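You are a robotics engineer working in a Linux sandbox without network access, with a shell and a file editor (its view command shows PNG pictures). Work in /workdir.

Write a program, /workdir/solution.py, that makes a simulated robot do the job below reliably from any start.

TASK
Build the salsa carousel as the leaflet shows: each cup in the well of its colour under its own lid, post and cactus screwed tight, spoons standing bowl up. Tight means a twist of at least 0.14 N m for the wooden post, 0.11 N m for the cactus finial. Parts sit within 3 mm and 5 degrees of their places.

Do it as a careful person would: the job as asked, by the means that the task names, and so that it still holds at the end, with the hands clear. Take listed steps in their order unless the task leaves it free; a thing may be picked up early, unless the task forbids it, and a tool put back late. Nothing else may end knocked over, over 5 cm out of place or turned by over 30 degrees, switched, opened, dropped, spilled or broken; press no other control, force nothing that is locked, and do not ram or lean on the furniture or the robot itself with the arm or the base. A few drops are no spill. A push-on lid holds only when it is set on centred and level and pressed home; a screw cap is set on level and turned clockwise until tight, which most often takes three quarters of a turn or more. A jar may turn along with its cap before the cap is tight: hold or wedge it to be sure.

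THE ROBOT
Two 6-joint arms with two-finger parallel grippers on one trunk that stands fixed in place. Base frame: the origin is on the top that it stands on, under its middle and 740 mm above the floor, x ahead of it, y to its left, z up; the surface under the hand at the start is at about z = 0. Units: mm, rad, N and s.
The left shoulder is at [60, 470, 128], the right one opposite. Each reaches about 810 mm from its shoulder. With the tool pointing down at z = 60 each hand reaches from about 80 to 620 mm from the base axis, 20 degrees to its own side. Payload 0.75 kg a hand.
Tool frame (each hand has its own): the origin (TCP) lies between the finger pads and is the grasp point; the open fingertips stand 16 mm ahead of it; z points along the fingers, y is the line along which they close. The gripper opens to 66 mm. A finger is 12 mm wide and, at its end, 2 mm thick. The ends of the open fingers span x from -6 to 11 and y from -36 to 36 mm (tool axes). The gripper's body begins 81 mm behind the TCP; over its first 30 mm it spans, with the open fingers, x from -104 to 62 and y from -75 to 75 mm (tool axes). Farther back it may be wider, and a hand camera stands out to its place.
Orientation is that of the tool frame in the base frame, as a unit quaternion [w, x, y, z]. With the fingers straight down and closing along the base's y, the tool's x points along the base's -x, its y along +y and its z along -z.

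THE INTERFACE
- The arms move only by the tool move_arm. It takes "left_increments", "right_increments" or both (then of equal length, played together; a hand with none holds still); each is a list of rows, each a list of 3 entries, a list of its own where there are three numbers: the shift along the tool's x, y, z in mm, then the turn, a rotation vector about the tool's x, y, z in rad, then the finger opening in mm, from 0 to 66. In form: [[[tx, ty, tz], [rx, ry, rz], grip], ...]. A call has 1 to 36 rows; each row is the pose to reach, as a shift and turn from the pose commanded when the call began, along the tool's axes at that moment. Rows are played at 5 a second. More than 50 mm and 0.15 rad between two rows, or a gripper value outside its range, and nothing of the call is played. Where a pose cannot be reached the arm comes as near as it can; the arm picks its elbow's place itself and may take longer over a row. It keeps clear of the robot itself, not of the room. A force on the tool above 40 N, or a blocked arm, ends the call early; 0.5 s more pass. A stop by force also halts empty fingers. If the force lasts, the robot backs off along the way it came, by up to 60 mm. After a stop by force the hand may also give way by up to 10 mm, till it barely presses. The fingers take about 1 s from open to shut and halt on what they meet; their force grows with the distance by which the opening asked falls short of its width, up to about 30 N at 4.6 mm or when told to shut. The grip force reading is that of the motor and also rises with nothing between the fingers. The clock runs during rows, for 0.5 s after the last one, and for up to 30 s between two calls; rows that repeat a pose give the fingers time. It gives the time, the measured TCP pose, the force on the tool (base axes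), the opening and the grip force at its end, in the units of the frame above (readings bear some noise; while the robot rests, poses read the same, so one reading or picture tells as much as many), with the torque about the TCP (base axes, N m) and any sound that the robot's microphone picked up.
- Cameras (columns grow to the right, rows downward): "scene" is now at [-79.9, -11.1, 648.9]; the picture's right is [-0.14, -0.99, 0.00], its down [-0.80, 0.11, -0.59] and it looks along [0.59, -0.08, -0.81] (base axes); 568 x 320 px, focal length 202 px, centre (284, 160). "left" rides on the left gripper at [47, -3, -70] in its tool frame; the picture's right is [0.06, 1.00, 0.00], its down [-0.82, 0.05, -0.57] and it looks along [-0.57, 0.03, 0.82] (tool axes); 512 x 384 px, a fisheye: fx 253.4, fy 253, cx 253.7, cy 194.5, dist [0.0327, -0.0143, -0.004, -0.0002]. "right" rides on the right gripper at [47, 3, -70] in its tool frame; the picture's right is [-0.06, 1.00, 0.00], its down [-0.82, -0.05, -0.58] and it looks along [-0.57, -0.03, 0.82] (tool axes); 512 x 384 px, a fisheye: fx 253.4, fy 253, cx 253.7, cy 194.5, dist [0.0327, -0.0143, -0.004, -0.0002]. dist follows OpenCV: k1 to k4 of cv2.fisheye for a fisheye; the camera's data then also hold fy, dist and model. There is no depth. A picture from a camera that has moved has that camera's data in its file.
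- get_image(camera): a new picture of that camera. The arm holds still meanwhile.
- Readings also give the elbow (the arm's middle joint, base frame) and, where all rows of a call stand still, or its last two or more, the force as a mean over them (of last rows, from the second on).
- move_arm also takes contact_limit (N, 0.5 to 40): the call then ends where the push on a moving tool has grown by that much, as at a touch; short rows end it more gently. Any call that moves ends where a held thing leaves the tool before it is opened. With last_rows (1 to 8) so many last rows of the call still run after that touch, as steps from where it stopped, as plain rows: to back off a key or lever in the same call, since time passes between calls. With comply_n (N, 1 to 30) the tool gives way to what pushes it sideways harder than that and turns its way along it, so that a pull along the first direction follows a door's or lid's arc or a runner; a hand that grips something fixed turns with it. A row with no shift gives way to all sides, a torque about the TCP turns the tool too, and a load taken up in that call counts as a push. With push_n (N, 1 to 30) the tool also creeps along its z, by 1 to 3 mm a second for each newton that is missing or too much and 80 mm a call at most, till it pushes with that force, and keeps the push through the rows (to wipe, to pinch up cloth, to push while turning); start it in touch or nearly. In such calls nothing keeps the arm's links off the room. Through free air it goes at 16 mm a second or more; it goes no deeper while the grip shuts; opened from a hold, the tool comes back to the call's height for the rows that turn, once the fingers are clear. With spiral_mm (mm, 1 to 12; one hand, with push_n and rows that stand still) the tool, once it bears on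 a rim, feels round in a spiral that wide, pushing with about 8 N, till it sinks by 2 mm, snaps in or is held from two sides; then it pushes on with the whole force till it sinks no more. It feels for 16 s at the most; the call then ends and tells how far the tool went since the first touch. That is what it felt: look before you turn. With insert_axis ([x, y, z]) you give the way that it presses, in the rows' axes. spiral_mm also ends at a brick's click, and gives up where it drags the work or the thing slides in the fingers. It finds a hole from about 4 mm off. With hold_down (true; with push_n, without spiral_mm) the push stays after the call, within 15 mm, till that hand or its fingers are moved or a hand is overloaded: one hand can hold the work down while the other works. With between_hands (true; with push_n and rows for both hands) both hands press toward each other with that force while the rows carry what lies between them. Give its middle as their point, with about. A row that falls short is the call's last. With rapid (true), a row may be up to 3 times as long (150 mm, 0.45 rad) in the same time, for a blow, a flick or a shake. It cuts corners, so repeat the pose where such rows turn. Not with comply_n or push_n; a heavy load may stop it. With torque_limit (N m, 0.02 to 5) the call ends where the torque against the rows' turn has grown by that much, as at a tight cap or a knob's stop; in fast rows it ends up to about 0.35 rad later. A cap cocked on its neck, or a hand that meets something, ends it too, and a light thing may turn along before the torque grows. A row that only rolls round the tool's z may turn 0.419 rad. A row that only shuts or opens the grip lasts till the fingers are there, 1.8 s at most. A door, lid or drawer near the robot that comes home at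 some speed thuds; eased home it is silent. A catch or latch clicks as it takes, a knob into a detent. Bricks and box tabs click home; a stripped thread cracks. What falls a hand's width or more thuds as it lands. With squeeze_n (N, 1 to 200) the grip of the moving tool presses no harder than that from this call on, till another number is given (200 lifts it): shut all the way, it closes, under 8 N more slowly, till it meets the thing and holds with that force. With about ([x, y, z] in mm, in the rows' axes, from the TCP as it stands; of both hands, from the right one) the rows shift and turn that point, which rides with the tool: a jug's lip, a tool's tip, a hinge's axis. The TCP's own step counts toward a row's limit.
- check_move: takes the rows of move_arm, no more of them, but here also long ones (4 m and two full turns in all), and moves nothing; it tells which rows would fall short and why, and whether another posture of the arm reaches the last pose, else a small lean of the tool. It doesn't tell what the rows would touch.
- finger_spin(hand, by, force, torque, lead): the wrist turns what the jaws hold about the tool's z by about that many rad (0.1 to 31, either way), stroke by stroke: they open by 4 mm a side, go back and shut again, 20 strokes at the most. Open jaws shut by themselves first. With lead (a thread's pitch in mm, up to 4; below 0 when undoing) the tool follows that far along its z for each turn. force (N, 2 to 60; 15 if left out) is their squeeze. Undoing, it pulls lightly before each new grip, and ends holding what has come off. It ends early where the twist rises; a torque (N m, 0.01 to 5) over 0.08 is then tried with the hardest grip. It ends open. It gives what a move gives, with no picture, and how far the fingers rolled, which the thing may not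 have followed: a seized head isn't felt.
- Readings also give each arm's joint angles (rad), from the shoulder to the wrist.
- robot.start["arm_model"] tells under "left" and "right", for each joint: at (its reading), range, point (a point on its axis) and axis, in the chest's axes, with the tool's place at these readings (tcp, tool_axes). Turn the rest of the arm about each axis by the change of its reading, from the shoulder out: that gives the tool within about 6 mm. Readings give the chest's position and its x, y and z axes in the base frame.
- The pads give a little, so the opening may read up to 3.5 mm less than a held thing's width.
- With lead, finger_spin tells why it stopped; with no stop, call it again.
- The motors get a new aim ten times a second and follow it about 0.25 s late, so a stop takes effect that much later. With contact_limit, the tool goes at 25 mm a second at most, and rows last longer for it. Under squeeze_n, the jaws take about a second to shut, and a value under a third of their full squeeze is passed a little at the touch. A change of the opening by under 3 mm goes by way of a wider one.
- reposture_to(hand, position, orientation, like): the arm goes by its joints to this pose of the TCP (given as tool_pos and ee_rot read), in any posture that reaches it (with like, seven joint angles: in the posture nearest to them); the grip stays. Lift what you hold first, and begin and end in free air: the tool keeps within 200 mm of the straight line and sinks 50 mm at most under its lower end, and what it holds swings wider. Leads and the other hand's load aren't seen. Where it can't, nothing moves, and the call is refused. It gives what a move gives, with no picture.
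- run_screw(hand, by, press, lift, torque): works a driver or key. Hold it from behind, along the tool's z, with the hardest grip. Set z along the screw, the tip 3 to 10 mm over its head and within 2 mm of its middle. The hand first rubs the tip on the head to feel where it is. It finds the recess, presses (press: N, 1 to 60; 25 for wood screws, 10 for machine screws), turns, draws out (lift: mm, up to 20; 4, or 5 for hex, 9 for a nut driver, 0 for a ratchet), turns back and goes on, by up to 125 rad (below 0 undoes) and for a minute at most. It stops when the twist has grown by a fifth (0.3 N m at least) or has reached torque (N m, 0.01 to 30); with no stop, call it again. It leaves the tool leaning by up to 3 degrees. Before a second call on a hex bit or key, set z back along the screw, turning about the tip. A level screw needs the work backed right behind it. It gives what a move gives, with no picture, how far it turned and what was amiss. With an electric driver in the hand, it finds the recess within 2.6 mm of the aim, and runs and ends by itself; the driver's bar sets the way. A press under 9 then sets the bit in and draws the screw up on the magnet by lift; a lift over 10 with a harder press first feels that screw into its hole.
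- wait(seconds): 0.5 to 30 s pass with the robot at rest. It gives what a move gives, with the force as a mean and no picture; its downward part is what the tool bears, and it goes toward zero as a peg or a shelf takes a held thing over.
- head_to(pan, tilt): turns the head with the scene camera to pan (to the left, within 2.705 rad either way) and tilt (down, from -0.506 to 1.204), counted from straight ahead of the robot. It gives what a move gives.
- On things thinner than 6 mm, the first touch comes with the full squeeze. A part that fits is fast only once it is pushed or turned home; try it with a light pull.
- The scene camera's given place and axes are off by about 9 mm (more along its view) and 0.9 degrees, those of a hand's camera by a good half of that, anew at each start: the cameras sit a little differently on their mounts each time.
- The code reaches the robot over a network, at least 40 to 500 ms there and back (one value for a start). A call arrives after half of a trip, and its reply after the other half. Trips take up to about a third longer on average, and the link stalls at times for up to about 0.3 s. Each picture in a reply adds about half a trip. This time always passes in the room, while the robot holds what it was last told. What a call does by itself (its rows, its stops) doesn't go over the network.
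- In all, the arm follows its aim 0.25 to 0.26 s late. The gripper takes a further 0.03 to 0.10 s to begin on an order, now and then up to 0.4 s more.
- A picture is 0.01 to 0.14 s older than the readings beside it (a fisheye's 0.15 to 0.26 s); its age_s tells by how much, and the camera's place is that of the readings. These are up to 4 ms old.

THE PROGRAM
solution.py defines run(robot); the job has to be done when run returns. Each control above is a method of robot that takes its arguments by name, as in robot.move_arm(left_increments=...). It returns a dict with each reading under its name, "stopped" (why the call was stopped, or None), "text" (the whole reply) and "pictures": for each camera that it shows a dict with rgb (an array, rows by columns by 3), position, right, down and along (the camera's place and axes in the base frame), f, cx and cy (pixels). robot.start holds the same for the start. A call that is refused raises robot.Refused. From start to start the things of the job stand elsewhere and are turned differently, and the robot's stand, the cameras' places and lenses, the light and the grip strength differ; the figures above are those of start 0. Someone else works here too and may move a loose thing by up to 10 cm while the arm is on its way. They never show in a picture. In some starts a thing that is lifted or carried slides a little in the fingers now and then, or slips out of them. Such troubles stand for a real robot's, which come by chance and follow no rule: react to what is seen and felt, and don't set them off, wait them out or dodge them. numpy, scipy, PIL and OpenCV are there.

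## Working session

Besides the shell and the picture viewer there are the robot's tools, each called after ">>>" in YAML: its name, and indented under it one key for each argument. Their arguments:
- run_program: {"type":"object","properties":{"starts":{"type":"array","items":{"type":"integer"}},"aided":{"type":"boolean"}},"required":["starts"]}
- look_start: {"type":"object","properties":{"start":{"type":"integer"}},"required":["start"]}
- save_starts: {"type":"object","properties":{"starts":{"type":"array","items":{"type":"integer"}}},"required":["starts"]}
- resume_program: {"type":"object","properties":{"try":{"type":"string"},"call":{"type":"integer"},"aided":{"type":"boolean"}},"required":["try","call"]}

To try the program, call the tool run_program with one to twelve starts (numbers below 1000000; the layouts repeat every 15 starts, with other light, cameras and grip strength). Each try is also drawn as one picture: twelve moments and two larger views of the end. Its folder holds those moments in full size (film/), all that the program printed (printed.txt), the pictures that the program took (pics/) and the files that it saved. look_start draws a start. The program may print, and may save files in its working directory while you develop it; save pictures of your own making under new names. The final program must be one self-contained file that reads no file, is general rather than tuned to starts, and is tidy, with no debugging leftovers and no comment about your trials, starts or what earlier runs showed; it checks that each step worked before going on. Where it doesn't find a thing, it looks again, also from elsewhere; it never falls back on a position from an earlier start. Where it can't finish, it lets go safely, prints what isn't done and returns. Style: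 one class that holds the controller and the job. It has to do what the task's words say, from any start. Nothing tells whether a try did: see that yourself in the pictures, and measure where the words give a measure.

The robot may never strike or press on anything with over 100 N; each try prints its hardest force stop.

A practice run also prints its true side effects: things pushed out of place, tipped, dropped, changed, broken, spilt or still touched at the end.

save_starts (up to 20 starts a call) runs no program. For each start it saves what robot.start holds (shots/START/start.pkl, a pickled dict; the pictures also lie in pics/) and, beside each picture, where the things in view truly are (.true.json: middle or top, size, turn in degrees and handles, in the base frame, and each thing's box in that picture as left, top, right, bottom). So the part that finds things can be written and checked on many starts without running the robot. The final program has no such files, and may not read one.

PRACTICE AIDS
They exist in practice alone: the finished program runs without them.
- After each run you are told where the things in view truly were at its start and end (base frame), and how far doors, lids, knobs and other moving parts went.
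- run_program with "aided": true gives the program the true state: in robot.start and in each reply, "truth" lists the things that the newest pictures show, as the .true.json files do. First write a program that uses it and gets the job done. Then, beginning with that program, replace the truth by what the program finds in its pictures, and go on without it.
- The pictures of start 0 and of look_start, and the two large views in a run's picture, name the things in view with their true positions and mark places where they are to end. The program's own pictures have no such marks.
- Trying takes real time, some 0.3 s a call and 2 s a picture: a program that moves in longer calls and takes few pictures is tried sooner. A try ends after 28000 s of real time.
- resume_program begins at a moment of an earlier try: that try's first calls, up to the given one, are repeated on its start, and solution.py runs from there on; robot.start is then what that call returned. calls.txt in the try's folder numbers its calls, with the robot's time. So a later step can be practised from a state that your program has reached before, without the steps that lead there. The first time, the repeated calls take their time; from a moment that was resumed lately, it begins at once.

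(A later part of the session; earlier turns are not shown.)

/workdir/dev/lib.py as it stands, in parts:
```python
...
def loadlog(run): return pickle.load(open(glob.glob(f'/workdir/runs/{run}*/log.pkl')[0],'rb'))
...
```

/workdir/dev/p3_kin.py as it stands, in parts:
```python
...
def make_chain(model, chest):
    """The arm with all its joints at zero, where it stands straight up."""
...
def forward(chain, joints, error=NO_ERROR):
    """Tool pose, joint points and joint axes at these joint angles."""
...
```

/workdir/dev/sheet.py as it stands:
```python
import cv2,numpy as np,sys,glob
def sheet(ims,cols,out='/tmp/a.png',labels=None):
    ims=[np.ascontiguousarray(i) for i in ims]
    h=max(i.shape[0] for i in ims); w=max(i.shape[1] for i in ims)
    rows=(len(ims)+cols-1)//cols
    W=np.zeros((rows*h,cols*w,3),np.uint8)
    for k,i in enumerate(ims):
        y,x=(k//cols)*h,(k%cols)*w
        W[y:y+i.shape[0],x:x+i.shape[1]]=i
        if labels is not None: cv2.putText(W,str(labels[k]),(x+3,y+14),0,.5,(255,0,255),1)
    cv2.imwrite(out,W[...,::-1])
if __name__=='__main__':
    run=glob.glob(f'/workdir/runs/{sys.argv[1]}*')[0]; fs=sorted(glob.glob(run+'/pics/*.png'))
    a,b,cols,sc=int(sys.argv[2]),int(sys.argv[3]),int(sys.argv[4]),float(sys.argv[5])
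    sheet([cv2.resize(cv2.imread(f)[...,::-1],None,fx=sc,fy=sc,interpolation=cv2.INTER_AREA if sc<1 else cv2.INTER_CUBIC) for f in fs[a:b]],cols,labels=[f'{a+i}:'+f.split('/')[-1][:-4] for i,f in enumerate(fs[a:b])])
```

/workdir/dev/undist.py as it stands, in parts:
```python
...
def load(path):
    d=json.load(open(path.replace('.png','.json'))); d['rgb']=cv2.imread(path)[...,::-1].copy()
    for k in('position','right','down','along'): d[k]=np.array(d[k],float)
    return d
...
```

```bash
cd /workdir; cut -c1-250 runs/009_start1/dev.txt | sed 's/  */ /g' | head -130
```

```text
[1] play l 0 at [331.6 119. 226.6] miss [-0.2 -0.1 0. -0.1 0.1 0. ] w 65.9 F [-1.1 0.3 -1.4] Tz 0.02 
[3] play l 0 at [331.9 118.8 226.4] miss [ 0.3 -0.2 -0.1 -0. -0. 0. ] w 35.9 F [ 5.2 -5.8 4.2] Tz -0.03 
[5] play l 16 at [328.3 471.8 248.2] miss [-1.7 1.9 -1.8 -0.4 0.4 -0.1] w 35.9 F [ 8.1 -1.5 4.6] Tz 0.02 
[6] play r 0 at [ 315. -158.8 227.4] miss [ 0.1 -0.1 0. -0. -0. -0. ] w 65.9 F [-0.1 -0.5 -0.6] Tz -0.03 
[8] play r 0 at [ 315.8 -159.5 227.4] miss [ 0.7 -0.7 -0. -0.2 -0.2 -0. ] w 36.1 F [-1.3 -1.7 -2.1] Tz 0.0 
[10] play r 14 at [ 327.8 -469.3 248.4] miss [-2.2 0.8 -1.6 0.9 0.5 -0.1] w 36.1 F [7.4 0.2 3.6] Tz -0.05 
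[13] play l 10 at [280.4 296.4 166.9] miss [-1. -2.4 -0.1 0.1 -0.3 0.2] w 66.0 F [-0.2 0.8 3.5] Tz -0.02 
[14] look left ['turntable'] True turntable:0.91/6.9/2.5 peg block:1.00/0.8/0.9 ring:0.77/0.9/0.1 collar:0.96/2.1/0.4 FAIL: turntable err [-1.5 -0.7 0. ] tilt 0/0.0
[15] play l 10 at [329.2 471.1 251.3] miss [-0.8 1.2 1.3 -0.7 -0.1 -0.6] w 66.0 F [ 2.8 -1.1 -5.1] Tz 0.03 
[16] play r 16 at [ 432.9 -163.3 164. ] miss [ 0.7 4.1 -1. -0.4 -0.8 0.1] w 65.9 F [-9.9 -7.5 -3.3] Tz -0.02 
[17] look right ['rack'] True rack:0.91/10.5/1.7 spoon 2:1.00/0.8/0.9 spoon 3:0.95/0.8/1.2 spoon 1:1.00/0.8/0.2 spoon 4:1.00/0.5/0.5 foot:0.78/1.3/0.2 blue lid:0.72/1.7/0.2 FAIL: 
[18] play r 16 at [ 251.1 -456.1 163.6] miss [-2.2 1.8 -0.4 1.1 -0.6 0.2] w 65.9 F [5.8 1.2 3.3] Tz 0.03 
[19] look right ['yellow lid'] True blue cup:0.81/2.4/1.1 yellow lid:0.98/5.1/0.3 red cup:0.92/1.7/0.7 green lid:0.84/3.1/0.5 red lid:0.96/1.5/0.3 FAIL: yellow lid err [-5.5 -3.2 -0. ] tilt 0/0.0
[20] play r 22 at [140. -58.8 168.4] miss [ 1.1 1.2 -4.6 -1.2 -1.7 -0.2] w 65.9 F [-2.1 -9.6 -2.7] Tz -0.01 
[21] look right ['yellow cup'] True yellow cup:0.86/3.4/0.6 blue lid:0.81/3.0/0.4 FAIL: yellow cup err [-2. -0.3 0. ] tilt 0/0.0
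[22] play r 10 at [ 29.8 -231.1 174.7] miss [-0.1 -1.3 1.7 0.5 -0. -0.3] w 65.9 F [-0.2 7.7 3.3] Tz 0.04 
[23] look right ['green cup'] True green cup:0.72/1.1/0.3 FAIL: green cup err [-3.9 -1.3 0. ] tilt 0/0.0
[24] play r 19 at [ 331. -469.7 247.2] miss [ 1. 0.4 -2.8 2.1 0.4 0.7] w 65.9 F [-5.6 0.5 -4.5] Tz -0.01 
[25] play l 8 at [214.1 497.6 180.4] miss [-0.7 0.7 -0.7 -0.2 -0.3 0.2] w 66.0 F [4.8 0.9 3.9] Tz 0.01 
[26] look left ['cactus'] True cactus:0.87/1.7/2.6 FAIL: 
[27] play l 13 at [500.8 442.2 186.9] miss [ 1.3 -7.3 -4.6 0.6 0.6 0.4] w 66.0 F [-11.9 0.7 -4.5] Tz -0.03 
[28] look left ['post'] True peg block:0.96/3.4/0.1 post:0.89/2.6/0.6 FAIL: 
[28] CHECKPOINT prepared t 81.5 cpu 28 wall 73
[28] PLAN ring ('left', np.float64(2.5), 0) cpu 1.7
[29] play l 11 at [342.6 497.7 77.3] miss [ 0.1 -2. -0.5 -0.7 -0.2 -0.3] w 66.0 F [ 9.3 1. -1.2] Tz -0.06 
[30] look left ['ring'] True turntable:0.85/1.1/0.4 peg block:0.97/0.4/0.6 post:0.88/1.2/0.2 ring:0.73/1.1/0.1 FAIL: ring err [-0.2 -1.6 -0. ] tilt 0/0.0
[31] play l 5 at [341.7 499.8 40.7] miss [-0.3 -0.6 -1. -0.1 0.3 -0.2] w 66.0 F [1.8 0. 3.9] Tz 0.06 
[32] play l 1 at [342.9 500.8 42.8] miss [ 0.9 0.5 1.1 0.3 -0.4 -0.2] w 66.0 F [ 8.6 1.3 -1.6] Tz 0.05 
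[33] play l 1 at [339.8 499.7 39.2] miss [-2.2 -0.7 -2.5 -0.1 0.9 -0.2] w 66.0 F [-1.5 0.2 2.4] Tz -0.05 
[34] play l 1 at [344.7 500.5 45.1] miss [ 2.7 0.2 3.4 0. -0.9 0.6] w 66.0 F [ 0.8 0.5 -3.8] Tz 0.05 
[35] play l 1 at [341.2 500.3 39.8] miss [-0.8 -0.1 -1.9 -0.1 0.4 -0.6] w 66.0 F [0.1 0.3 2.8] Tz 0.08 
[36] look left ['ring'] True peg block:0.98/0.4/0.4 ring:0.72/0.6/0.2 post:0.83/0.3/0.0 FAIL: ring err [-0.2 -1.6 0. ] tilt 0/0.0
[37] play l 4 at [342.1 500.1 17.8] miss [ 0.1 -0.3 0.1 0.1 0.1 -0.1] w 66.0 F [1.2 0.4 3.8] Tz -0.08 
[38] look left ['ring'] True peg block:0.77/0.3/0.4 ring:0.71/0.3/0.1 FAIL: ring err [-0.2 -1.6 0. ] tilt 0/0.0
[39] play l 0 at [341.5 499.9 16.9] miss [-0.9 0.1 -0.8 -0. 0. -0. ] w 51.7 F [3.1 1.6 6.9] Tz -0.07 
[40] play l 8 at [343.6 500.3 50.2] miss [ 2.2 0.4 3.4 0.1 -0.6 0.2] w 51.7 F [ 2.3 0.4 -5.8] Tz -0.04 
[41] look left ['ring'] True peg block:1.00/0.2/0.3 ring:0.65/0.6/0.2 FAIL: ring err [-0.1 -1.7 0.2] tilt 1/0.5
[42] play l 18 at [299.1 129.3 109. ] miss [ 2.9 1.9 1. 0.7 -0.7 0.4] w 51.7 F [-5.1 7.2 -1.7] Tz 0.04 
[43] look left ['ring', 'foot'] True foot:0.99/1.0/0.2 ring:0.66/0.3/0.2 collar:0.91/1.2/0.3 FAIL: ring err [-1.8 -0.9 0.1] tilt 1/1.0 foot err [-2.5 -2.3 -0.5] tilt 0/0.0
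[44] play l 5 at [330.6 68.3 107.8] miss [ 0.2 0.4 -0.2 0.3 -0.1 -0.2] w 51.7 F [-6.8 10.2 -2.2] Tz 0.01 
[45] look left ['ring', 'foot'] True foot:1.00/0.7/0.3 ring:0.77/0.1/0.2 spoon 4:0.93/1.3/0.7 FAIL: ring err [-2. -1.4 -0.3] tilt 0/0.1 foot err [-2.4 -2.3 -0.5] tilt 0/0.0
[46] play l 2 at [330. 67.4 97.5] miss [-0.3 0. -0.4 -0.1 -0.1 0. ] w 51.7 F [ 1. -0.2 3.9] Tz -0.02 
[47] play l 1 at [330.1 66.9 96.7] miss [-0.2 -0.5 -1.3 0.1 0.1 -0. ] w 51.7 F [-5.5 7.7 -1.5] Tz -0.03 
[48] play l 1 at [330.3 67.1 96.3] miss [ 0. -0.2 -1.7 0. 0.3 -0.1] w 51.7 F [ 7.9 -12.8 -0.8] Tz -0.05 
[49] play l 1 at [330.1 67.8 97.1] miss [-0.2 0.4 -0.9 0.3 -0.4 0.4] w 51.7 F [ 7.4 -10.6 -1.8] Tz 0.01 
[50] play l 1 at [331. 67.7 98.3] miss [ 0.7 0.3 0.3 -0.4 0.4 -0.1] w 51.7 F [-5.7 7.2 -3. ] Tz 0.0 
[51] look left ['ring'] True foot:0.99/0.5/0.9 ring:0.77/0.0/0.1 spoon 4:1.00/0.3/0.3 yellow cup:0.88/1.0/0.5 FAIL: ring err [-1.6 -2. -0.4] tilt 0/0.4
[52] play l 1 at [330. 67.2 98. ] miss [-0.5 -0.4 0.1 0.1 -0.3 -0.1] w 51.7 F [ 9.2 -13.3 -0.2] Tz -0.02 
[53] play l 1 at [329.9 67.1 98.1] miss [-0.6 -0.5 0.1 -0.1 0. -0.2] w 51.7 F [-3.5 5.6 -2.1] Tz -0.04 
[54] play l 1 at [332. 68.3 99.2] miss [ 1.5 0.8 1.2 -0. -0.1 0.1] w 51.7 F [-0.5 1.7 0. ] Tz 0.04 
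[55] play l 1 at [329.8 67.2 98.8] miss [-0.8 -0.4 0.8 0. 0.1 0.3] w 51.7 F [0. 1.4 2.5] Tz -0.06 
[56] play l 1 at [331.5 69. 97.6] miss [ 1. 1.4 -0.4 0.1 0.1 -0.1] w 51.7 F [-0.3 -0.2 2.5] Tz 0.02 
[57] look left ['ring'] True foot:0.98/0.3/0.5 ring:0.76/0.0/0.1 spoon 4:1.00/0.4/0.2 yellow cup:0.89/0.1/0.5 FAIL: ring err [-2.2 -1.2 -0.3] tilt 0/0.2
[58] play l 1 at [329.1 67.2 96.4] miss [-1.4 -0.5 -1.6 0.1 0. -0. ] w 51.7 F [ 6.2 -9.1 -1.4] Tz 0.01 
[59] play l 1 at [330.6 66.6 99.2] miss [ 0.1 -1.1 1.2 -0.2 -0.1 -0.1] w 51.7 F [ 1.8 -1.1 -6.3] Tz 0.0 
[60] play l 1 at [330.1 68.7 98.1] miss [-0.4 1. 0.1 0.1 0.3 -0.1] w 51.7 F [ 0.8 -1.7 3.3] Tz 0.01 
[61] play l 1 at [332. 67.1 99.4] miss [ 1.5 -0.6 1.4 -0.2 -0.3 0.4] w 51.7 F [-5.3 8.4 -0.7] Tz -0.03 
[62] play l 1 at [329.4 67.5 98.3] miss [-1.1 -0.2 0.3 0.1 0.2 -0.4] w 51.7 F [-0.3 0.5 3. ] Tz -0.01 
[63] look left ['ring'] True foot:0.99/0.3/0.5 ring:0.78/0.0/0.0 spoon 4:1.00/0.5/0.3 yellow cup:0.90/0.4/0.6 FAIL: ring err [-2.2 -1.4 0.6] tilt 0/0.2
[64] play l 6 at [331.8 68.7 89. ] miss [ 1.2 0.9 0.4 -0. -0.3 0. ] w 51.7 F [ 0.9 -1.4 3.6] Tz 0.01 contact
[65] play l 6 at [331.8 68.2 80.6] miss [ 1.3 0.5 2. -0.2 -0.5 -0.1] w 51.7 F [ 0.5 -2.3 7.5] Tz -0.04 contact
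[66] play l 6 at [331.1 68. 69.2] miss [ 0.6 0.2 0.6 -0. -0.3 -0.1] w 51.7 F [-0.1 -0.3 4.5] Tz -0.03 contact
[67] play l 6 at [331.1 67.8 59. ] miss [ 0.6 0.1 0.5 -0. -0.3 -0. ] w 51.7 F [ 0. -1.4 5.1] Tz 0.01 contact
[68] play l 6 at [331.1 68.1 49.1] miss [ 0.5 0.4 0.5 -0.1 -0.3 -0.1] w 51.7 F [ 0.7 -1.9 3.7] Tz 0.0 contact
[69] play l 6 at [331. 68.3 39.4] miss [ 0.5 0.6 0.9 -0. -0.3 -0. ] w 51.7 F [ 0.4 -1.7 4. ] Tz 0.03 contact
[70] play l 6 at [330.8 68.1 30.8] miss [ 0.3 0.4 2.2 -0.1 -0.3 -0.1] w 51.7 F [ 0.6 -2.7 8.7] Tz -0.11 contact
[71] play l 3 at [331.3 67.5 30. ] miss [ 0.7 -0.2 6.1 -0.5 -0.6 0.8] w 51.1 F [ 2. -1.9 15.3] Tz 0.11 contact
[71] LOWERED ring [0.6 0.7 1. ] 0.8
[72] play l 1 at [331.4 67.4 30.1] miss [ 0.1 -0. 0.1 0. -0.1 -0.1] w 51.1 F [ 3.8 -5.7 1.9] Tz 0.0 
[73] play l 0 at [334.4 69. 30.5] miss [ 3. 1.6 0.4 -0.1 -0.1 0.5] w 63.4 F [ 4.1 -5.3 -0.9] Tz -0.09 
[74] play l 6 at [330.5 67.8 73.7] miss [-3.1 -1.7 -1.8 0.3 0.2 -0. ] w 63.4 F [ 1.6 -0.8 -5.3] Tz 0.04 
[75] look left ['ring'] True foot:0.96/0.4/0.5 spoon 4:1.00/0.3/0.2 ring:0.97/1.0/0.5 FAIL: ring err [-1.4 -1.6 -0.6] tilt 0/1.1
[75] offset ring [ 0.7 -0.4 1.4] 1.1
[75] CONFIRM ring True
[75] CHECKPOINT ring t 153.9 cpu 36 wall 148
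[75] PLAN turntable ('left', np.float64(2.5), 0) cpu 2.1
[76] play l 11 at [284.4 296.7 96.2] miss [-1.4 0.1 2.1 -0.9 -0.4 0. ] w 56.1 F [ 7.3 -6. -0.6] Tz -0.07 
[77] look left ['turntable'] True turntable:0.90/0.5/0.2 peg block:0.97/0.4/0.4 collar:0.99/0.5/0.7 FAIL: turntable err [-1.3 -1.4 0. ] tilt 0/0.0
[78] play l 5 at [285.5 296.6 56.1] miss [-0.4 -0.1 -1.9 0.2 0. -0.1] w 56.1 F [ 1.1 -0.9 3.9] Tz 0.06 
[79] play l 1 at [287.2 296.4 60.7] miss [ 1.4 -0.3 2.7 -0.1 -0.1 -0.2] w 56.1 F [ 0.8 -2.1 -6.8] Tz -0.03 
[80] play l 1 at [284.3 296.1 55.5] miss [-1.6 -0.6 -2.5 -0. 0.1 0.3] w 56.1 F [ 1.9 -0.6 4.9] Tz 0.0 
[81] play l 1 at [287.2 297.9 60.2] miss [ 1.4 1.2 2.2 -0.1 -0.4 -0.6] w 56.1 F [ 1.1 -0.8 -6.2] Tz 0.05 
[82] play l 1 at [284.7 296.7 56.2] miss [-1.1 -0. -1.8 0.3 0.3 0.3] w 56.1 F [ 0.6 -0.1 3.8] Tz -0.07 
[83] look left ['turntable'] True turntable:0.90/0.4/0.2 FAIL: turntable err [-1.3 -1.3 0. ] tilt 0/0.0
[84] play l 4 at [286. 297.1 33.9] miss [ 0.1 0.4 -0.1 -0.1 -0. -0. ] w 56.1 F [ 0.4 -1.2 4.7] Tz -0.06 
[85] look left ['turntable'] True turntable:0.89/0.5/0.1 FAIL: turntable err [-1.3 -1.3 0. ] tilt 0/0.0
[86] play l 0 at [285.5 296.8 32.8] miss [-0.7 -0.1 -1.3 -0.1 0.3 -0.2] w 34.5 F [ 0. -0.4 5.3] Tz 0.02 
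[87] play l 8 at [286.9 298.3 63.7] miss [ 1.4 1.4 0.8 0.3 -0.3 0.7] w 34.5 F [ 1.4 -0.9 -11.1] Tz 0.05 
[88] look left ['turntable'] True turntable:0.90/0.4/0.1 FAIL: turntable err [-0.8 -1.1 -0. ] tilt 0/0.4
[89] play l 8 at [256.5 194.7 123.2] miss [-1.2 -1.1 -0.8 0.3 0.2 -0.6] w 34.5 F [-4.3 5.3 -4.7] Tz -0.02 
[90] look left ['turntable', 'foot'] False turntable:0.95/0.1/0.0 FAIL: turntable err [-1.6 -1.1 0.3] tilt 0/0.4 foot err [-1.8 -2.1 -0.5] tilt 0/0.0
[91] play l 8 at [329.6 67.3 121.9] miss [-1.2 -0.5 -2.1 0.2 -0.2 0.2] w 34.5 F [-7.1 12. -5.7] Tz 0.0 
[92] look left ['turntable', 'foot'] False turntable:0.93/0.1/0.0 FAIL:foot turntable err [-1.3 -1.5 -1. ] tilt 0/0.2 foot err [-1.8 -2.1 -0.5] tilt 0/0.0
[93] play l 2 at [332.8 68.7 113.2] miss [ 1.9 0.9 -0.9 0.1 0.3 -0.2] w 34.5 F [-1.6 1.9 -1.6] Tz 0.03 
[94] play l 1 at [330.7 67.8 112.9] miss [-0.2 0.1 -1.1 0.5 -0.2 0.1] w 34.5 F [ 7. -10.3 -2.1] Tz 0.03 
[95] play l 1 at [332. 67.7 111.8] miss [ 1.1 -0.1 -2.2 -0.2 0.3 0. ] w 34.5 F [ 9.2 -14. -3.2] Tz -0.01 
[96] play l 1 at [330.4 68.1 113.4] miss [-0.4 0.3 -0.7 0.5 -0.1 -0.1] w 34.5 F [ 2. -3. -9.3] Tz 0.03 
[97] play l 1 at [330.4 67.8 114.3] miss [-0.4 -0. 0.2 -0.2 0.3 -0.1] w 34.5 F [ 8.1 -13.4 -3.6] Tz -0.01 
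[98] look left ['turntable'] True turntable:0.93/0.0/0.0 FAIL: turntable err [-1.5 -1.3 -0.4] tilt 0/0.4
[99] play l 1 at [331.3 65.9 115.3] miss [ 0.5 -1.9 1.2 -0.3 -0.5 0.1] w 34.5 F [-6.1 8.4 -6.7] Tz 0.02 
[100] play l 1 at [330.6 69.6 114.5] miss [-0.2 1.9 0.4 0.2 0.5 0.1] w 34.5 F [ 1.6 -1.8 -0.3] Tz -0.01 
[101] play l 1 at [330.6 66.9 114.4] miss [-0.2 -0.8 0.3 -0.1 -0.2 -0.1] w 34.5 F [-4.2 6. -3.9] Tz -0.01 
[102] play l 1 at [331.1 67.6 114.7] miss [ 0.3 -0.2 0.6 -0.2 0.1 -0.1] w 34.5 F [-5.4 6.7 -5.3] Tz -0.01 
[103] play l 1 at [329.8 69. 113. ] miss [-1. 1.2 -1.1 0.6 -0.2 -0. ] w 34.5 F [ 0.5 0.6 -1.7] Tz 0.03 
[104] look left ['turntable'] True turntable:0.93/0.0/0.0 FAIL: turntable err [-1.1 -1.8 -0.9] tilt 1/0.5
[105] play l 1 at [331.6 67.4 113.9] miss [ 0.8 -0.3 -0.2 -0.3 0. -0.1] w 34.5 F [-5.2 6.6 -5.4] Tz -0.01 
[106] play l 1 at [330.8 67.9 115.5] miss [ 0. 0.1 1.4 -0. 0.1 0.6] w 34.5 F [-6.1 10. -6.7] Tz 0.02 
[107] play l 1 at [331.2 67.6 113.5] miss [ 0.4 -0.1 -0.6 -0. -0.1 -0.7] w 34.5 F [ 1.9 -2.9 0.9] Tz -0.01 
[108] play l 1 at [329.9 68. 114.3] miss [-0.9 0.2 0.2 0.2 0. 0.3] w 34.5 F [ 1.4 -1.4 -9.6] Tz -0.02 
[109] play l 1 at [331.3 68.1 114.3] miss [ 0.5 0.4 0.2 -0.1 -0. -0.3] w 34.5 F [ 8.5 -12.5 -2.3] Tz -0.04 
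[110] look left ['turntable'] True turntable:0.94/0.0/0.0 FAIL: turntable err [-1.8 -1.9 -0.6] tilt 0/0.1
[111] play l 6 at [330.7 67.2 106.7] miss [-0.1 -0.6 2.2 -0.5 0. 0.4] w 34.5 F [ 1.2 -0.6 1.4] Tz -0.03 contact
[112] play l 6 at [330.3 68. 95.3] miss [-0.6 0.2 0.7 -0.4 0.1 0.4] w 34.5 F [ 0.4 1.4 -0.3] Tz -0.03 contact
[113] play l 6 at [330.8 67.8 86.3] miss [-0.1 -0. 1.8 -0.2 0.1 0.7] w 34.5 F [-1.4 1.8 0. ] Tz 0.0 contact
[114] play l 6 at [331.1 67.5 77.7] miss [ 0.2 -0.3 3.2 -0.5 -0.1 0.4] w 34.5 F [ 0.3 -0.9 0.9] Tz -0.02 contact
[115] play l 6 at [330.8 67.8 66.9] miss [-0.1 -0. 2.4 -0.4 -0.1 0.4] w 34.5 F [ 1.5 -1.1 1.9] Tz -0.05 contact
[116] play l 6 at [330.6 68. 56.1] miss [-0.4 0.2 1.6 -0.4 -0.1 0.5] w 34.5 F [-1.1 2.1 0.3] Tz -0.04 contact
[117] play l 4 at [331.1 67.4 54.1] miss [ 0.1 -0.4 6. -0.6 -0.2 0.2] w 34.5 F [ 4.4 -3.9 10.7] Tz -0.04 contact
[117] LOWERED turntable [0.7 0.4 0.9] 0.7
[118] play l 1 at [330.9 67.5 54.2] miss [-0.2 0. 0.2 -0. 0.1 0.4] w 34.5 F [ 1.1 -1.7 -4.3] Tz -0.03 
[119] play l 0 at [331.1 67.3 54.7] miss [ 0.2 -0.2 0.5 -0.1 -0.1 0. ] w 46.6 F [ 4.2 -6.4 -1.8] Tz -0.02 
[120] play l 6 at [332.7 67.4 102.8] miss [ 1.6 -0.5 3.1 -0.2 -0.1 0.1] w 46.6 F [ 0.5 -1.6 -5.7] Tz 0.03 
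[121] look left ['turntable'] True turntable:0.92/0.6/0.8 foot:0.88/0.3/0.4 spoon 4:0.97/0.2/0.3 yellow cup:0.84/0.4/0.3 FAIL: turntable err [-1.9 -1.8 -0.5] tilt 0/0.1
[121] offset turntable [ 0.2 -1. 1.5] 0.1
[121] CONFIRM turntable True
[121] CHECKPOINT turntable t 223.8 cpu 45 wall 243
[121] PLAN collar ('left', np.float64(6.9), 12) cpu 1.6
[122] play l 10 at [143.2 126.7 80.6] miss [ 1. 1.7 1.8 -0.6 -0.6 -0.2] w 47.5 F [ 3. -9.3 -0.8] Tz 0.05 
[123] look left ['collar'] True turntable:0.95/2.0/0.2 yellow cup:0.95/0.5/0.5 collar:0.87/1.2/0.2 FAIL: collar err [-1.9 0.2 -0. ] tilt 0/0.0
[124] play l 5 at [142.6 118.7 42.9] miss [-1.4 0.6 -0.6 0.1 0.1 0.4] w 47.5 F [ 0.3 -0.5 3.8] Tz 0.03 
```

```bash
cd /workdir/dev; cat > t_play.py <<'E'
from lib import *
L=loadlog(sys.argv[1]); a,b=int(sys.argv[2]),int(sys.argv[3]); prev={}
np.set_printoptions(precision=1,formatter={'float':lambda x:f'{x:6.1f}'})
for e in L:
    if e[1]=='play':
        d=e[3]; p=prev.get(e[2])
        if p is not None and a<=e[0]<=b: print(f'{e[0]:3d} {d["n"]:2d}','dc',np.clip((d['cmd']-p['cmd'])*1e3,-99,99),'dq',np.clip((d['q']-d['q0'])*1e3,-99,99),'lag',(d['cmd']-d['q'])*1e3)
        prev[e[2]]=d
E
python3 t_play.py 009 29 66; python3 t_play.py 009 76 112
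```

```text
 29 11 dc [ -99.0  -99.0   99.0   19.7  -99.0   69.6] dq [ -99.0  -99.0   99.0   25.2  -99.0   56.3] lag [   1.9  -16.5   -0.1  -20.1    3.1   17.7]
 31  5 dc [  -2.4   99.0   54.8  -22.2  -99.0    8.3] dq [  -2.9   81.7   54.7  -11.9  -99.0    5.3] lag [   1.2    2.9    1.5  -30.0    0.2   20.8]
 32  1 dc [  -0.9  -28.6    1.6   -1.8   -3.0    3.2] dq [   0.4   -8.6    1.6   -6.7   -6.1    5.0] lag [  -0.2  -17.1    1.4  -25.1    3.3   19.1]
 33  1 dc [  -1.4   28.0    0.0   12.8   11.1   -9.8] dq [   0.0   12.4    0.5    5.1    9.6   -3.9] lag [  -1.6   -1.5    0.9  -17.4    4.8   13.2]
 34  1 dc [  -1.4  -32.4  -17.6    0.0  -14.5   10.2] dq [  -2.1  -17.7   -3.7    2.0  -10.1   11.0] lag [  -0.9  -16.2  -12.9  -19.4    0.4   12.4]
 35  1 dc [   6.7   33.2   20.2  -10.3   11.6  -16.8] dq [   0.5   15.8    3.3   -2.1    4.5  -19.2] lag [   5.2    1.2    3.9  -27.5    7.5   14.7]
 37  4 dc [   0.4   51.5   31.7    0.0  -99.0   18.4] dq [   2.3   51.4   32.0   -3.0  -92.1   11.7] lag [   2.8    0.9    4.7  -24.5   -1.6   21.1]
 39  0 dc [   0.0    0.0    0.0    0.0    0.0    0.0] dq [  -0.7   -0.1    3.8    0.3   -3.3   -1.1] lag [   2.7    0.5    2.2  -24.4    0.4   21.3]
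 40  8 dc [   0.0  -98.4  -55.8    0.0   99.0    0.0] dq [   0.4  -81.7  -44.2   -1.5   99.0    5.2] lag [   2.2  -16.2   -9.4  -22.9    6.0   16.1]
 42 18 dc [  99.0   99.0  -99.0    8.8   99.0  -99.0] dq [  99.0   99.0  -99.0  -16.7   99.0  -99.0] lag [   2.7    6.4   -3.8    2.2   -1.8   -4.0]
 44  5 dc [  12.7   99.0  -99.0   17.7   99.0   -1.0] dq [  12.5   99.0  -99.0   13.2   99.0   -3.1] lag [   2.0    5.0   -2.1    5.9   -5.0   -2.0]
 46  2 dc [   0.0    8.7   38.4    3.5  -39.1   -0.6] dq [   0.6    7.0   26.3    2.3  -35.2    0.5] lag [   1.9    7.0   10.1    5.6   -7.6   -2.7]
 47  1 dc [   0.0    2.0  -21.9    0.0   13.4   -0.7] dq [   0.4    6.2   -7.5   -0.0    6.9   -0.2] lag [   1.6    2.8   -4.3    5.6   -1.1   -3.2]
 48  1 dc [  -6.8  -28.2   19.6    0.0   -9.5   -0.5] dq [  -1.9    0.0    1.5    3.3   -1.6   -4.8] lag [  -3.3  -25.4   13.8    2.3   -9.0    1.1]
 49  1 dc [   7.2   -4.2    1.2  -11.6    0.0   12.3] dq [   4.5   -5.0    5.5  -12.1   -3.5   17.0] lag [  -0.6  -24.5    9.5    2.7   -5.5   -3.6]
 50  1 dc [  -9.3   24.8  -21.4   16.4   11.6  -20.7] dq [  -8.6    0.1   -4.2   17.6    2.8  -21.3] lag [  -1.3    0.2   -7.7    1.6    3.4   -2.9]
 52  1 dc [  10.0  -26.6   21.8  -15.8  -11.3   12.5] dq [   6.7   -2.1    5.2  -12.3   -3.4    7.9] lag [   1.5  -23.2    8.5   -1.6   -3.4    2.3]
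 53  1 dc [  -9.2   24.6  -17.8   12.8    9.2  -10.8] dq [  -2.0   -0.1   -0.0    5.7    0.0   -4.9] lag [  -5.8    1.6   -9.3    5.5    5.7   -3.6]
 54  1 dc [  -1.2    0.7   -0.8   -8.9    1.2   10.1] dq [  -4.4   -0.1   -3.5   -1.6    3.8    1.7] lag [  -2.6    2.4   -6.6   -1.8    3.1    4.9]
 55  1 dc [   9.1    0.9   19.6    8.7  -10.6    0.5] dq [   4.6    0.6    0.3    1.6    0.9    7.5] lag [   2.0    2.7   12.7    5.2   -8.4   -2.1]
 56  1 dc [  -7.4    0.0    2.3   -8.9   -3.5  -15.0] dq [  -5.1    0.2    3.8    0.3   -2.4  -13.2] lag [  -0.3    2.5   11.2   -3.9   -9.5   -3.8]
 58  1 dc [  10.1  -25.2    0.6   -2.6   -3.1   12.0] dq [   7.5    0.9    2.9   -3.9   -4.4    7.9] lag [   2.3  -22.9    8.2   -2.9   -7.0    1.1]
 59  1 dc [  -9.4   -1.4  -20.1    9.0   10.5  -11.1] dq [  -2.4   -2.4   -5.4    1.2    1.1   -3.1] lag [  -4.8  -21.9   -6.5    4.9    2.4   -6.9]
 60  1 dc [  -1.0   25.0   19.4    0.0    1.4    0.0] dq [  -2.8    0.3    3.2    2.8    5.8   -5.0] lag [  -3.0    2.7    9.7    2.1   -2.0   -1.9]
 61  1 dc [   7.7    0.7  -17.9  -11.0  -12.3   13.1] dq [   1.2    0.1   -4.6   -6.2   -5.6   12.1] lag [   3.5    3.3   -3.6   -2.6   -8.7   -1.0]
 62  1 dc [   0.6    0.6   20.7   11.3    9.3  -15.1] dq [   1.6    1.0    2.1    5.8    5.8  -13.9] lag [   2.4    3.0   15.0    2.9   -5.3   -2.2]
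 64  6 dc [  -6.9    7.2   21.2  -10.0  -40.4    0.0] dq [  -2.5    5.5   23.8   -6.7  -36.1   -0.7] lag [  -2.3    6.3   10.9   -0.1   -8.6   -2.0]
 65  6 dc [   0.0    9.8   18.2    0.0  -28.0    0.0] dq [   0.4    7.1   17.2    0.1  -27.9   -1.8] lag [  -2.7    9.0   11.9   -0.2   -8.7   -0.2]
 66  6 dc [   0.0   10.6   16.9    0.0  -27.6   -2.1] dq [   1.6   14.1   16.1   -0.1  -26.0   -0.2] lag [  -4.3    5.6   12.8   -0.1  -10.2   -2.1]
 76 11 dc [ -99.0  -99.0   99.0   13.4  -99.0   99.0] dq [ -99.0  -99.0   99.0   19.6  -99.0   99.0] lag [  -1.0   -7.3    5.6   -6.0   -4.3    6.5]
 78  5 dc [  10.1   99.0   53.2  -19.4  -99.0   10.3] dq [   7.5   89.8   56.6  -14.7  -99.0   15.1] lag [   2.1   11.9    3.4  -11.0    0.1    3.0]
 79  1 dc [  -8.9  -28.8  -19.1   11.3   12.3  -11.8] dq [  -5.0   -8.7   -8.7    3.5   11.5   -8.7] lag [  -1.8   -8.1   -7.0   -3.1    0.9   -0.0]
 80  1 dc [   8.1   28.0   23.5    0.0  -15.2   13.0] dq [   6.2    7.3   12.9    1.3  -15.7   13.9] lag [   0.1   12.6    3.6   -4.4    1.4   -1.0]
 81  1 dc [ -10.1  -27.3  -23.3   -9.4   16.5  -17.0] dq [  -8.4  -10.2   -7.4   -5.0   10.9  -22.2] lag [  -1.7   -4.6  -12.4   -8.9    7.0    4.3]
 82  1 dc [  10.2   30.8   18.0   11.6  -10.4   21.2] dq [   6.9   12.4    2.1    3.2   -2.0   22.2] lag [   1.5   13.8    3.5   -0.5   -1.4    3.3]
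 84  4 dc [  -8.8   49.3   33.9    0.5  -89.7  -16.6] dq [  -5.3   48.5   36.0    2.3  -91.4  -12.2] lag [  -2.4   14.4    2.5   -1.9   -0.2   -1.2]
 86  0 dc [   0.0    0.0    0.0    0.0    0.0    0.0] dq [  -1.1    4.1    0.7    5.4   -0.9   -7.8] lag [  -1.0   10.9    2.5   -7.5   -0.1    7.6]
 87  8 dc [   0.0  -92.1  -61.4   -8.4   99.0    8.4] dq [  -2.4  -69.8  -45.8   -8.8   99.0   16.1] lag [   1.5  -11.3  -13.2   -7.2    6.3   -0.1]
 89  8 dc [  99.0   89.9  -99.0   13.7   99.0  -99.0] dq [  99.0   71.9  -99.0    5.6   99.0  -99.0] lag [   2.3    6.8   -9.1    0.8    1.2   -3.6]
 91  8 dc [  29.6   99.0  -99.0    0.7   99.0   48.1] dq [  33.8   99.0  -99.0   -5.1   99.0   48.8] lag [  -2.3    5.3  -13.8    5.9    5.9   -4.3]
 93  2 dc [ -10.4    5.0   35.1    4.2  -32.8  -12.7] dq [  -9.7   10.2   13.2    6.0  -20.7  -14.4] lag [  -2.8    0.9    7.5    3.0   -5.7   -2.8]
 94  1 dc [  11.5  -28.4    4.3  -10.9   -3.5   17.6] dq [   8.6   -0.3    1.5  -10.1    0.5   16.2] lag [   0.1  -27.2   10.4    2.1   -9.7   -1.4]
 95  1 dc [  -9.1   -4.1    2.9   15.2   -4.1  -14.6] dq [  -7.6   -0.0    3.8   13.8   -9.2  -12.1] lag [  -1.4  -31.2    9.4    3.5   -4.5   -3.9]
 96  1 dc [  10.5   -4.1  -17.9  -14.6   13.2   13.5] dq [   7.7   -1.0   -3.6  -13.7   10.8    9.2] lag [   1.3  -34.2   -4.8    2.6   -2.2    0.4]
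 97  1 dc [  -9.2   -3.0   19.7   15.1  -13.6  -11.7] dq [  -5.3   -3.8    3.3   13.9   -5.2   -8.9] lag [  -2.7  -33.5   11.6    3.8  -10.7   -2.3]
 99  1 dc [   8.2   24.8  -17.7  -15.0    0.0   11.8] dq [   5.1    0.6   -3.2  -11.6   -5.5    8.5] lag [   0.4   -8.5   -2.9   -0.2   -4.5    0.6]
100  1 dc [  -9.0    1.0   19.5   12.0   13.8  -13.0] dq [  -6.9   -0.1    3.1    9.1   13.3   -8.9] lag [  -1.7   -7.4   13.4    2.7   -4.1   -3.4]
101  1 dc [   9.9    1.1  -17.7  -13.1  -15.6   11.9] dq [   6.0    0.1   -0.1   -7.1  -11.1    5.0] lag [   2.1   -6.4   -4.2   -3.3   -8.5    3.4]
102  1 dc [  -8.1    1.0   -0.6   10.0   11.6   -9.1] dq [  -3.6    0.1   -1.1    5.0    2.8   -4.9] lag [  -2.4   -5.5   -3.7    1.6    0.3   -0.8]
103  1 dc [   7.5    0.9   17.5  -11.0    0.8   11.8] dq [   5.5    0.4    5.2  -12.1    2.8    8.9] lag [  -0.4   -5.0    8.7    2.7   -1.7    2.2]
105  1 dc [  -9.9    0.5  -21.8   16.7   -9.9  -14.5] dq [  -6.6    1.2   -4.7   11.9   -5.6  -10.0] lag [  -4.0   -4.5   -9.7    7.1   -4.5   -1.5]
106  1 dc [   8.4    0.5   -1.4  -11.6   13.2   12.3] dq [   1.2    0.0   -5.3   -1.2   10.7   13.6] lag [   3.2   -4.0   -5.9   -3.3   -2.0   -2.9]
107  1 dc [   1.2    0.5   20.9   -2.4  -13.5  -17.4] dq [   1.4    1.0    5.1   -4.0   -8.9  -20.8] lag [   3.0   -4.5    9.9   -1.7   -6.6    0.5]
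108  1 dc [   0.0  -24.5  -18.3    9.6   11.4   19.4] dq [   1.9   -0.5   -1.8   -0.0    7.5   18.9] lag [   1.2  -28.4   -6.6    8.0   -2.7    1.0]
109  1 dc [  -8.0    0.0   17.5    1.7  -12.1  -15.5] dq [  -3.4   -1.0    1.6    2.0   -5.3  -14.0] lag [  -3.5  -27.5    9.3    7.7   -9.6   -0.6]
111  6 dc [   7.2   31.9   20.0    0.0  -26.9    9.7] dq [  -0.7    3.5   20.9    5.3  -29.5    4.5] lag [   3.6    1.6    8.1    2.4   -6.6    3.2]
112  6 dc [   0.0    8.2   20.6    0.0  -28.8    6.3] dq [  -0.0    7.8   26.1   -0.3  -31.5    6.9] lag [   3.6    2.0    2.6    2.7   -3.9    2.7]
```

```bash
cd /workdir/dev; cat > t_tau.py <<'E'
from lib import *
st=pickle.load(open('/workdir/shots/1/start.pkl','rb'))
L=loadlog('009'); np.set_printoptions(precision=1,formatter={'float':lambda x:f'{x:6.1f}'})
for h in('left','right'):
    ch=make_chain(st['arm_model'][h],np.array(st['chest position'])); A=[];B=[];N=[];Q=[]
    for e in L:
        if e[1]=='move_arm': r=e[3]
        if e[1]=='play' and e[2]==h:
            d=e[3]; T,p,a=forward(ch,d['q']); J=np.hstack([np.cross(a,T[:3,3]-p)/1000,a]); tau=-J@np.r_[r[h+'_force'],r[h+'_wrist_torque']]
            A.append(tau);B.append((d['cmd']-d['q'])*1e3);N.append(e[0]);Q.append(d['q'])
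    A,B=np.array(A),np.array(B); k=[]
    for j in range(6):
        dA,dB=np.diff(A[:,j]),np.diff(B[:,j]); k.append(np.sign(dA@dB)*dB.std()/dA.std()); print(h,j,'k',round(k[-1],1),'corr',np.corrcoef(dA,dB)[0,1].round(2))
    K=np.array([5,5.6,5.6,30,30,30])
    for n,a,b,q in list(zip(N,A,B,Q))[:38 if h=='left' else 0]: print(f'{n:3d}','tau',a*10,'lag',b,'q',q)
E
python3 t_tau.py
```

```text
left 0 k 10.4 corr 0.34
left 1 k 6.1 corr 0.53
left 2 k 3.0 corr 0.8
left 3 k 27.7 corr 0.36
left 4 k -2.4 corr -0.34
left 5 k 79.7 corr 0.19
  1 tau [  -2.8   -4.5   -4.9   -0.3   -1.0   -0.2] lag [   0.1   -0.3   -0.4   -1.4    0.6   -0.0] q [   0.9    0.3    1.2    0.0    1.7    0.9]
  3 tau [   2.2    8.3   22.8    0.2   12.7    0.3] lag [   0.3   -0.6   -0.3   -1.2    2.0   -0.0] q [   0.9    0.3    1.2    0.0    1.7    0.9]
  5 tau [  -4.0    0.1   26.0   -2.4   13.5   -0.2] lag [   9.6  -11.7    1.2  -11.9   -3.6    9.4] q [  -0.0   -0.3    1.8    0.0    1.6   -0.0]
 13 tau [   1.2    7.6    6.0   -0.3   -3.8    0.2] lag [   3.3   12.5    0.6   -6.7    0.5    1.1] q [   0.7   -0.2    2.0   -0.0    1.3    0.1]
 15 tau [  -2.6  -14.7   -7.7   -1.2    8.1   -0.2] lag [  11.2   -7.9  -15.5  -11.7    5.8   16.4] q [  -0.0   -0.3    1.8    0.0    1.6   -0.1]
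 25 tau [   0.3    1.3   20.1   -1.5    7.4   -0.2] lag [  21.3   -2.7   -3.6  -23.7    1.8   24.0] q [  -0.2   -0.7    2.3    0.0    1.5   -0.2]
 27 tau [  -0.8  -10.5  -36.1   -0.8  -21.2    0.4] lag [   6.6    6.8  -14.4  -13.8    7.2    4.2] q [   0.1    0.3    1.3    0.0    1.5    0.0]
 29 tau [  -0.3   -1.7   27.2    0.7   15.6    0.5] lag [   1.9  -16.5   -0.1  -20.1    3.1   17.7] q [  -0.1   -0.1    2.2    0.1    1.0    0.1]
 31 tau [   0.1   10.0   13.3   -1.2    0.9   -0.7] lag [   1.2    2.9    1.5  -30.0    0.2   20.8] q [  -0.1   -0.0    2.3    0.0    0.9    0.1]
 32 tau [   1.5    0.2   27.2   -1.0   14.6   -0.6] lag [  -0.2  -17.1    1.4  -25.1    3.3   19.1] q [  -0.1   -0.0    2.3    0.0    0.9    0.1]
 33 tau [   0.5    8.1    2.4    1.6   -0.3    0.6] lag [  -1.6   -1.5    0.9  -17.4    4.8   13.2] q [  -0.1   -0.0    2.3    0.0    0.9    0.1]
 34 tau [   1.7  -13.2   -8.7   -0.3   -1.3   -0.6] lag [  -0.9  -16.2  -12.9  -19.4    0.4   12.4] q [  -0.1   -0.0    2.3    0.0    0.9    0.1]
 35 tau [   1.6   11.1   10.0   -0.7    3.3   -0.7] lag [   5.2    1.2    3.9  -27.5    7.5   14.7] q [  -0.1   -0.0    2.3    0.0    0.9    0.1]
 37 tau [  -0.0    9.4   10.5    1.1   -0.3    0.7] lag [   2.8    0.9    4.7  -24.5   -1.6   21.1] q [  -0.1    0.0    2.3    0.0    0.8    0.1]
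 39 tau [   2.9   19.6   24.6    1.8    2.9    0.6] lag [   2.7    0.5    2.2  -24.4    0.4   21.3] q [  -0.1    0.0    2.3    0.0    0.8    0.1]
 40 tau [   0.0  -13.0   -3.3    1.0    6.3    0.5] lag [   2.2  -16.2   -9.4  -22.9    6.0   16.1] q [  -0.1   -0.0    2.3    0.0    0.9    0.1]
 42 tau [   0.3   -6.5  -28.7    0.2  -15.5   -0.4] lag [   2.7    6.4   -3.8    2.2   -1.8   -4.0] q [   0.9    0.2    1.6    0.0    1.2   -0.1]
 44 tau [   0.6  -10.6  -35.9    2.3  -22.2   -0.0] lag [   2.0    5.0   -2.1    5.9   -5.0   -2.0] q [   1.0    0.5    1.3    0.0    1.4   -0.1]
 46 tau [   3.3   16.5   10.8    2.1   -1.1    0.1] lag [   1.9    7.0   10.1    5.6   -7.6   -2.7] q [   1.0    0.5    1.3    0.0    1.3   -0.1]
 47 tau [  -1.5   -9.7  -29.4    0.9  -18.5    0.3] lag [   1.6    2.8   -4.3    5.6   -1.1   -3.2] q [   1.0    0.5    1.3    0.0    1.3   -0.1]
 48 tau [  -3.6   -1.1   36.2   -0.8   28.1    0.4] lag [  -3.3  -25.4   13.8    2.3   -9.0    1.1] q [   1.0    0.5    1.3    0.0    1.3   -0.1]
 49 tau [   1.0   -4.4   30.0   -1.0   26.3   -0.1] lag [  -0.6  -24.5    9.5    2.7   -5.5   -3.6] q [   1.0    0.5    1.3    0.0    1.3   -0.1]
 50 tau [  -3.2  -14.5  -30.7    0.0  -15.7    0.1] lag [  -1.3    0.2   -7.7    1.6    3.4   -2.9] q [   1.0    0.5    1.3    0.0    1.3   -0.1]
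 52 tau [   0.6    0.5   39.7   -0.9   29.2    0.1] lag [   1.5  -23.2    8.5   -1.6   -3.4    2.3] q [   1.0    0.5    1.3    0.0    1.3   -0.1]
 53 tau [   0.8  -10.2  -22.0    1.9  -11.3    0.5] lag [  -5.8    1.6   -9.3    5.5    5.7   -3.6] q [   1.0    0.5    1.3    0.0    1.3   -0.1]
 54 tau [   3.0   -1.6   -5.6    0.0   -4.4   -0.4] lag [  -2.6    2.4   -6.6   -1.8    3.1    4.9] q [   1.0    0.5    1.3    0.0    1.3   -0.1]
 55 tau [   3.2   12.3    4.8    2.6   -1.8    0.6] lag [   2.0    2.7   12.7    5.2   -8.4   -2.1] q [   1.0    0.5    1.3    0.0    1.3   -0.1]
 56 tau [  -1.5   11.0    6.2   -2.2   -1.1   -0.2] lag [  -0.3    2.5   11.2   -3.9   -9.5   -3.8] q [   1.0    0.5    1.3    0.0    1.3   -0.1]
 58 tau [   0.3   -4.1   24.9   -1.1   21.3   -0.1] lag [   2.3  -22.9    8.2   -2.9   -7.0    1.1] q [   1.0    0.5    1.3    0.0    1.3   -0.1]
 59 tau [   4.2  -27.4  -10.8    3.1    6.4    0.1] lag [  -4.8  -21.9   -6.5    4.9    2.4   -6.9] q [   1.0    0.5    1.3    0.0    1.3   -0.1]
 60 tau [  -1.3   18.0   16.2   -1.8    5.3   -0.0] lag [  -3.0    2.7    9.7    2.1   -2.0   -1.9] q [   1.0    0.5    1.3    0.0    1.3   -0.1]
 61 tau [   1.4   -8.4  -30.8    0.7  -22.1    0.2] lag [   3.5    3.3   -3.6   -2.6   -8.7   -1.0] q [   1.0    0.5    1.3    0.0    1.3   -0.1]
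 62 tau [   0.1   17.3   10.2    1.1    1.8    0.2] lag [   2.4    3.0   15.0    2.9   -5.3   -2.2] q [   1.0    0.5    1.3    0.0    1.3   -0.1]
 64 tau [  -0.1   15.7   12.8   -0.8    1.1   -0.2] lag [  -2.3    6.3   10.9   -0.1   -8.6   -2.0] q [   1.0    0.5    1.4    0.0    1.3   -0.1]
 65 tau [  -4.7   34.3   25.1   -2.2    1.6    0.3] lag [  -2.7    9.0   11.9   -0.2   -8.7   -0.2] q [   1.0    0.5    1.4    0.0    1.3   -0.1]
 66 tau [  -1.5   19.2   10.8   -0.7   -2.2    0.2] lag [  -4.3    5.6   12.8   -0.1  -10.2   -2.1] q [   1.0    0.5    1.4    0.0    1.2   -0.1]
 67 tau [  -3.7   22.5   15.0   -2.4   -0.6   -0.2] lag [  -4.4    5.2   12.7   -0.2   -9.3   -4.2] q [   1.0    0.5    1.4    0.0    1.2   -0.1]
 68 tau [  -2.4   16.5   13.6   -1.3    1.1   -0.1] lag [  -4.3    6.3   11.1   -0.0   -8.6   -2.0] q [   1.0    0.5    1.4    0.0    1.2   -0.1]
right 0 k -45.9 corr -0.52
right 1 k -13.0 corr -0.84
right 2 k 2.1 corr 0.86
right 3 k 112.3 corr 0.35
right 4 k -2.0 corr -0.05
right 5 k 373.7 corr -0.02
```

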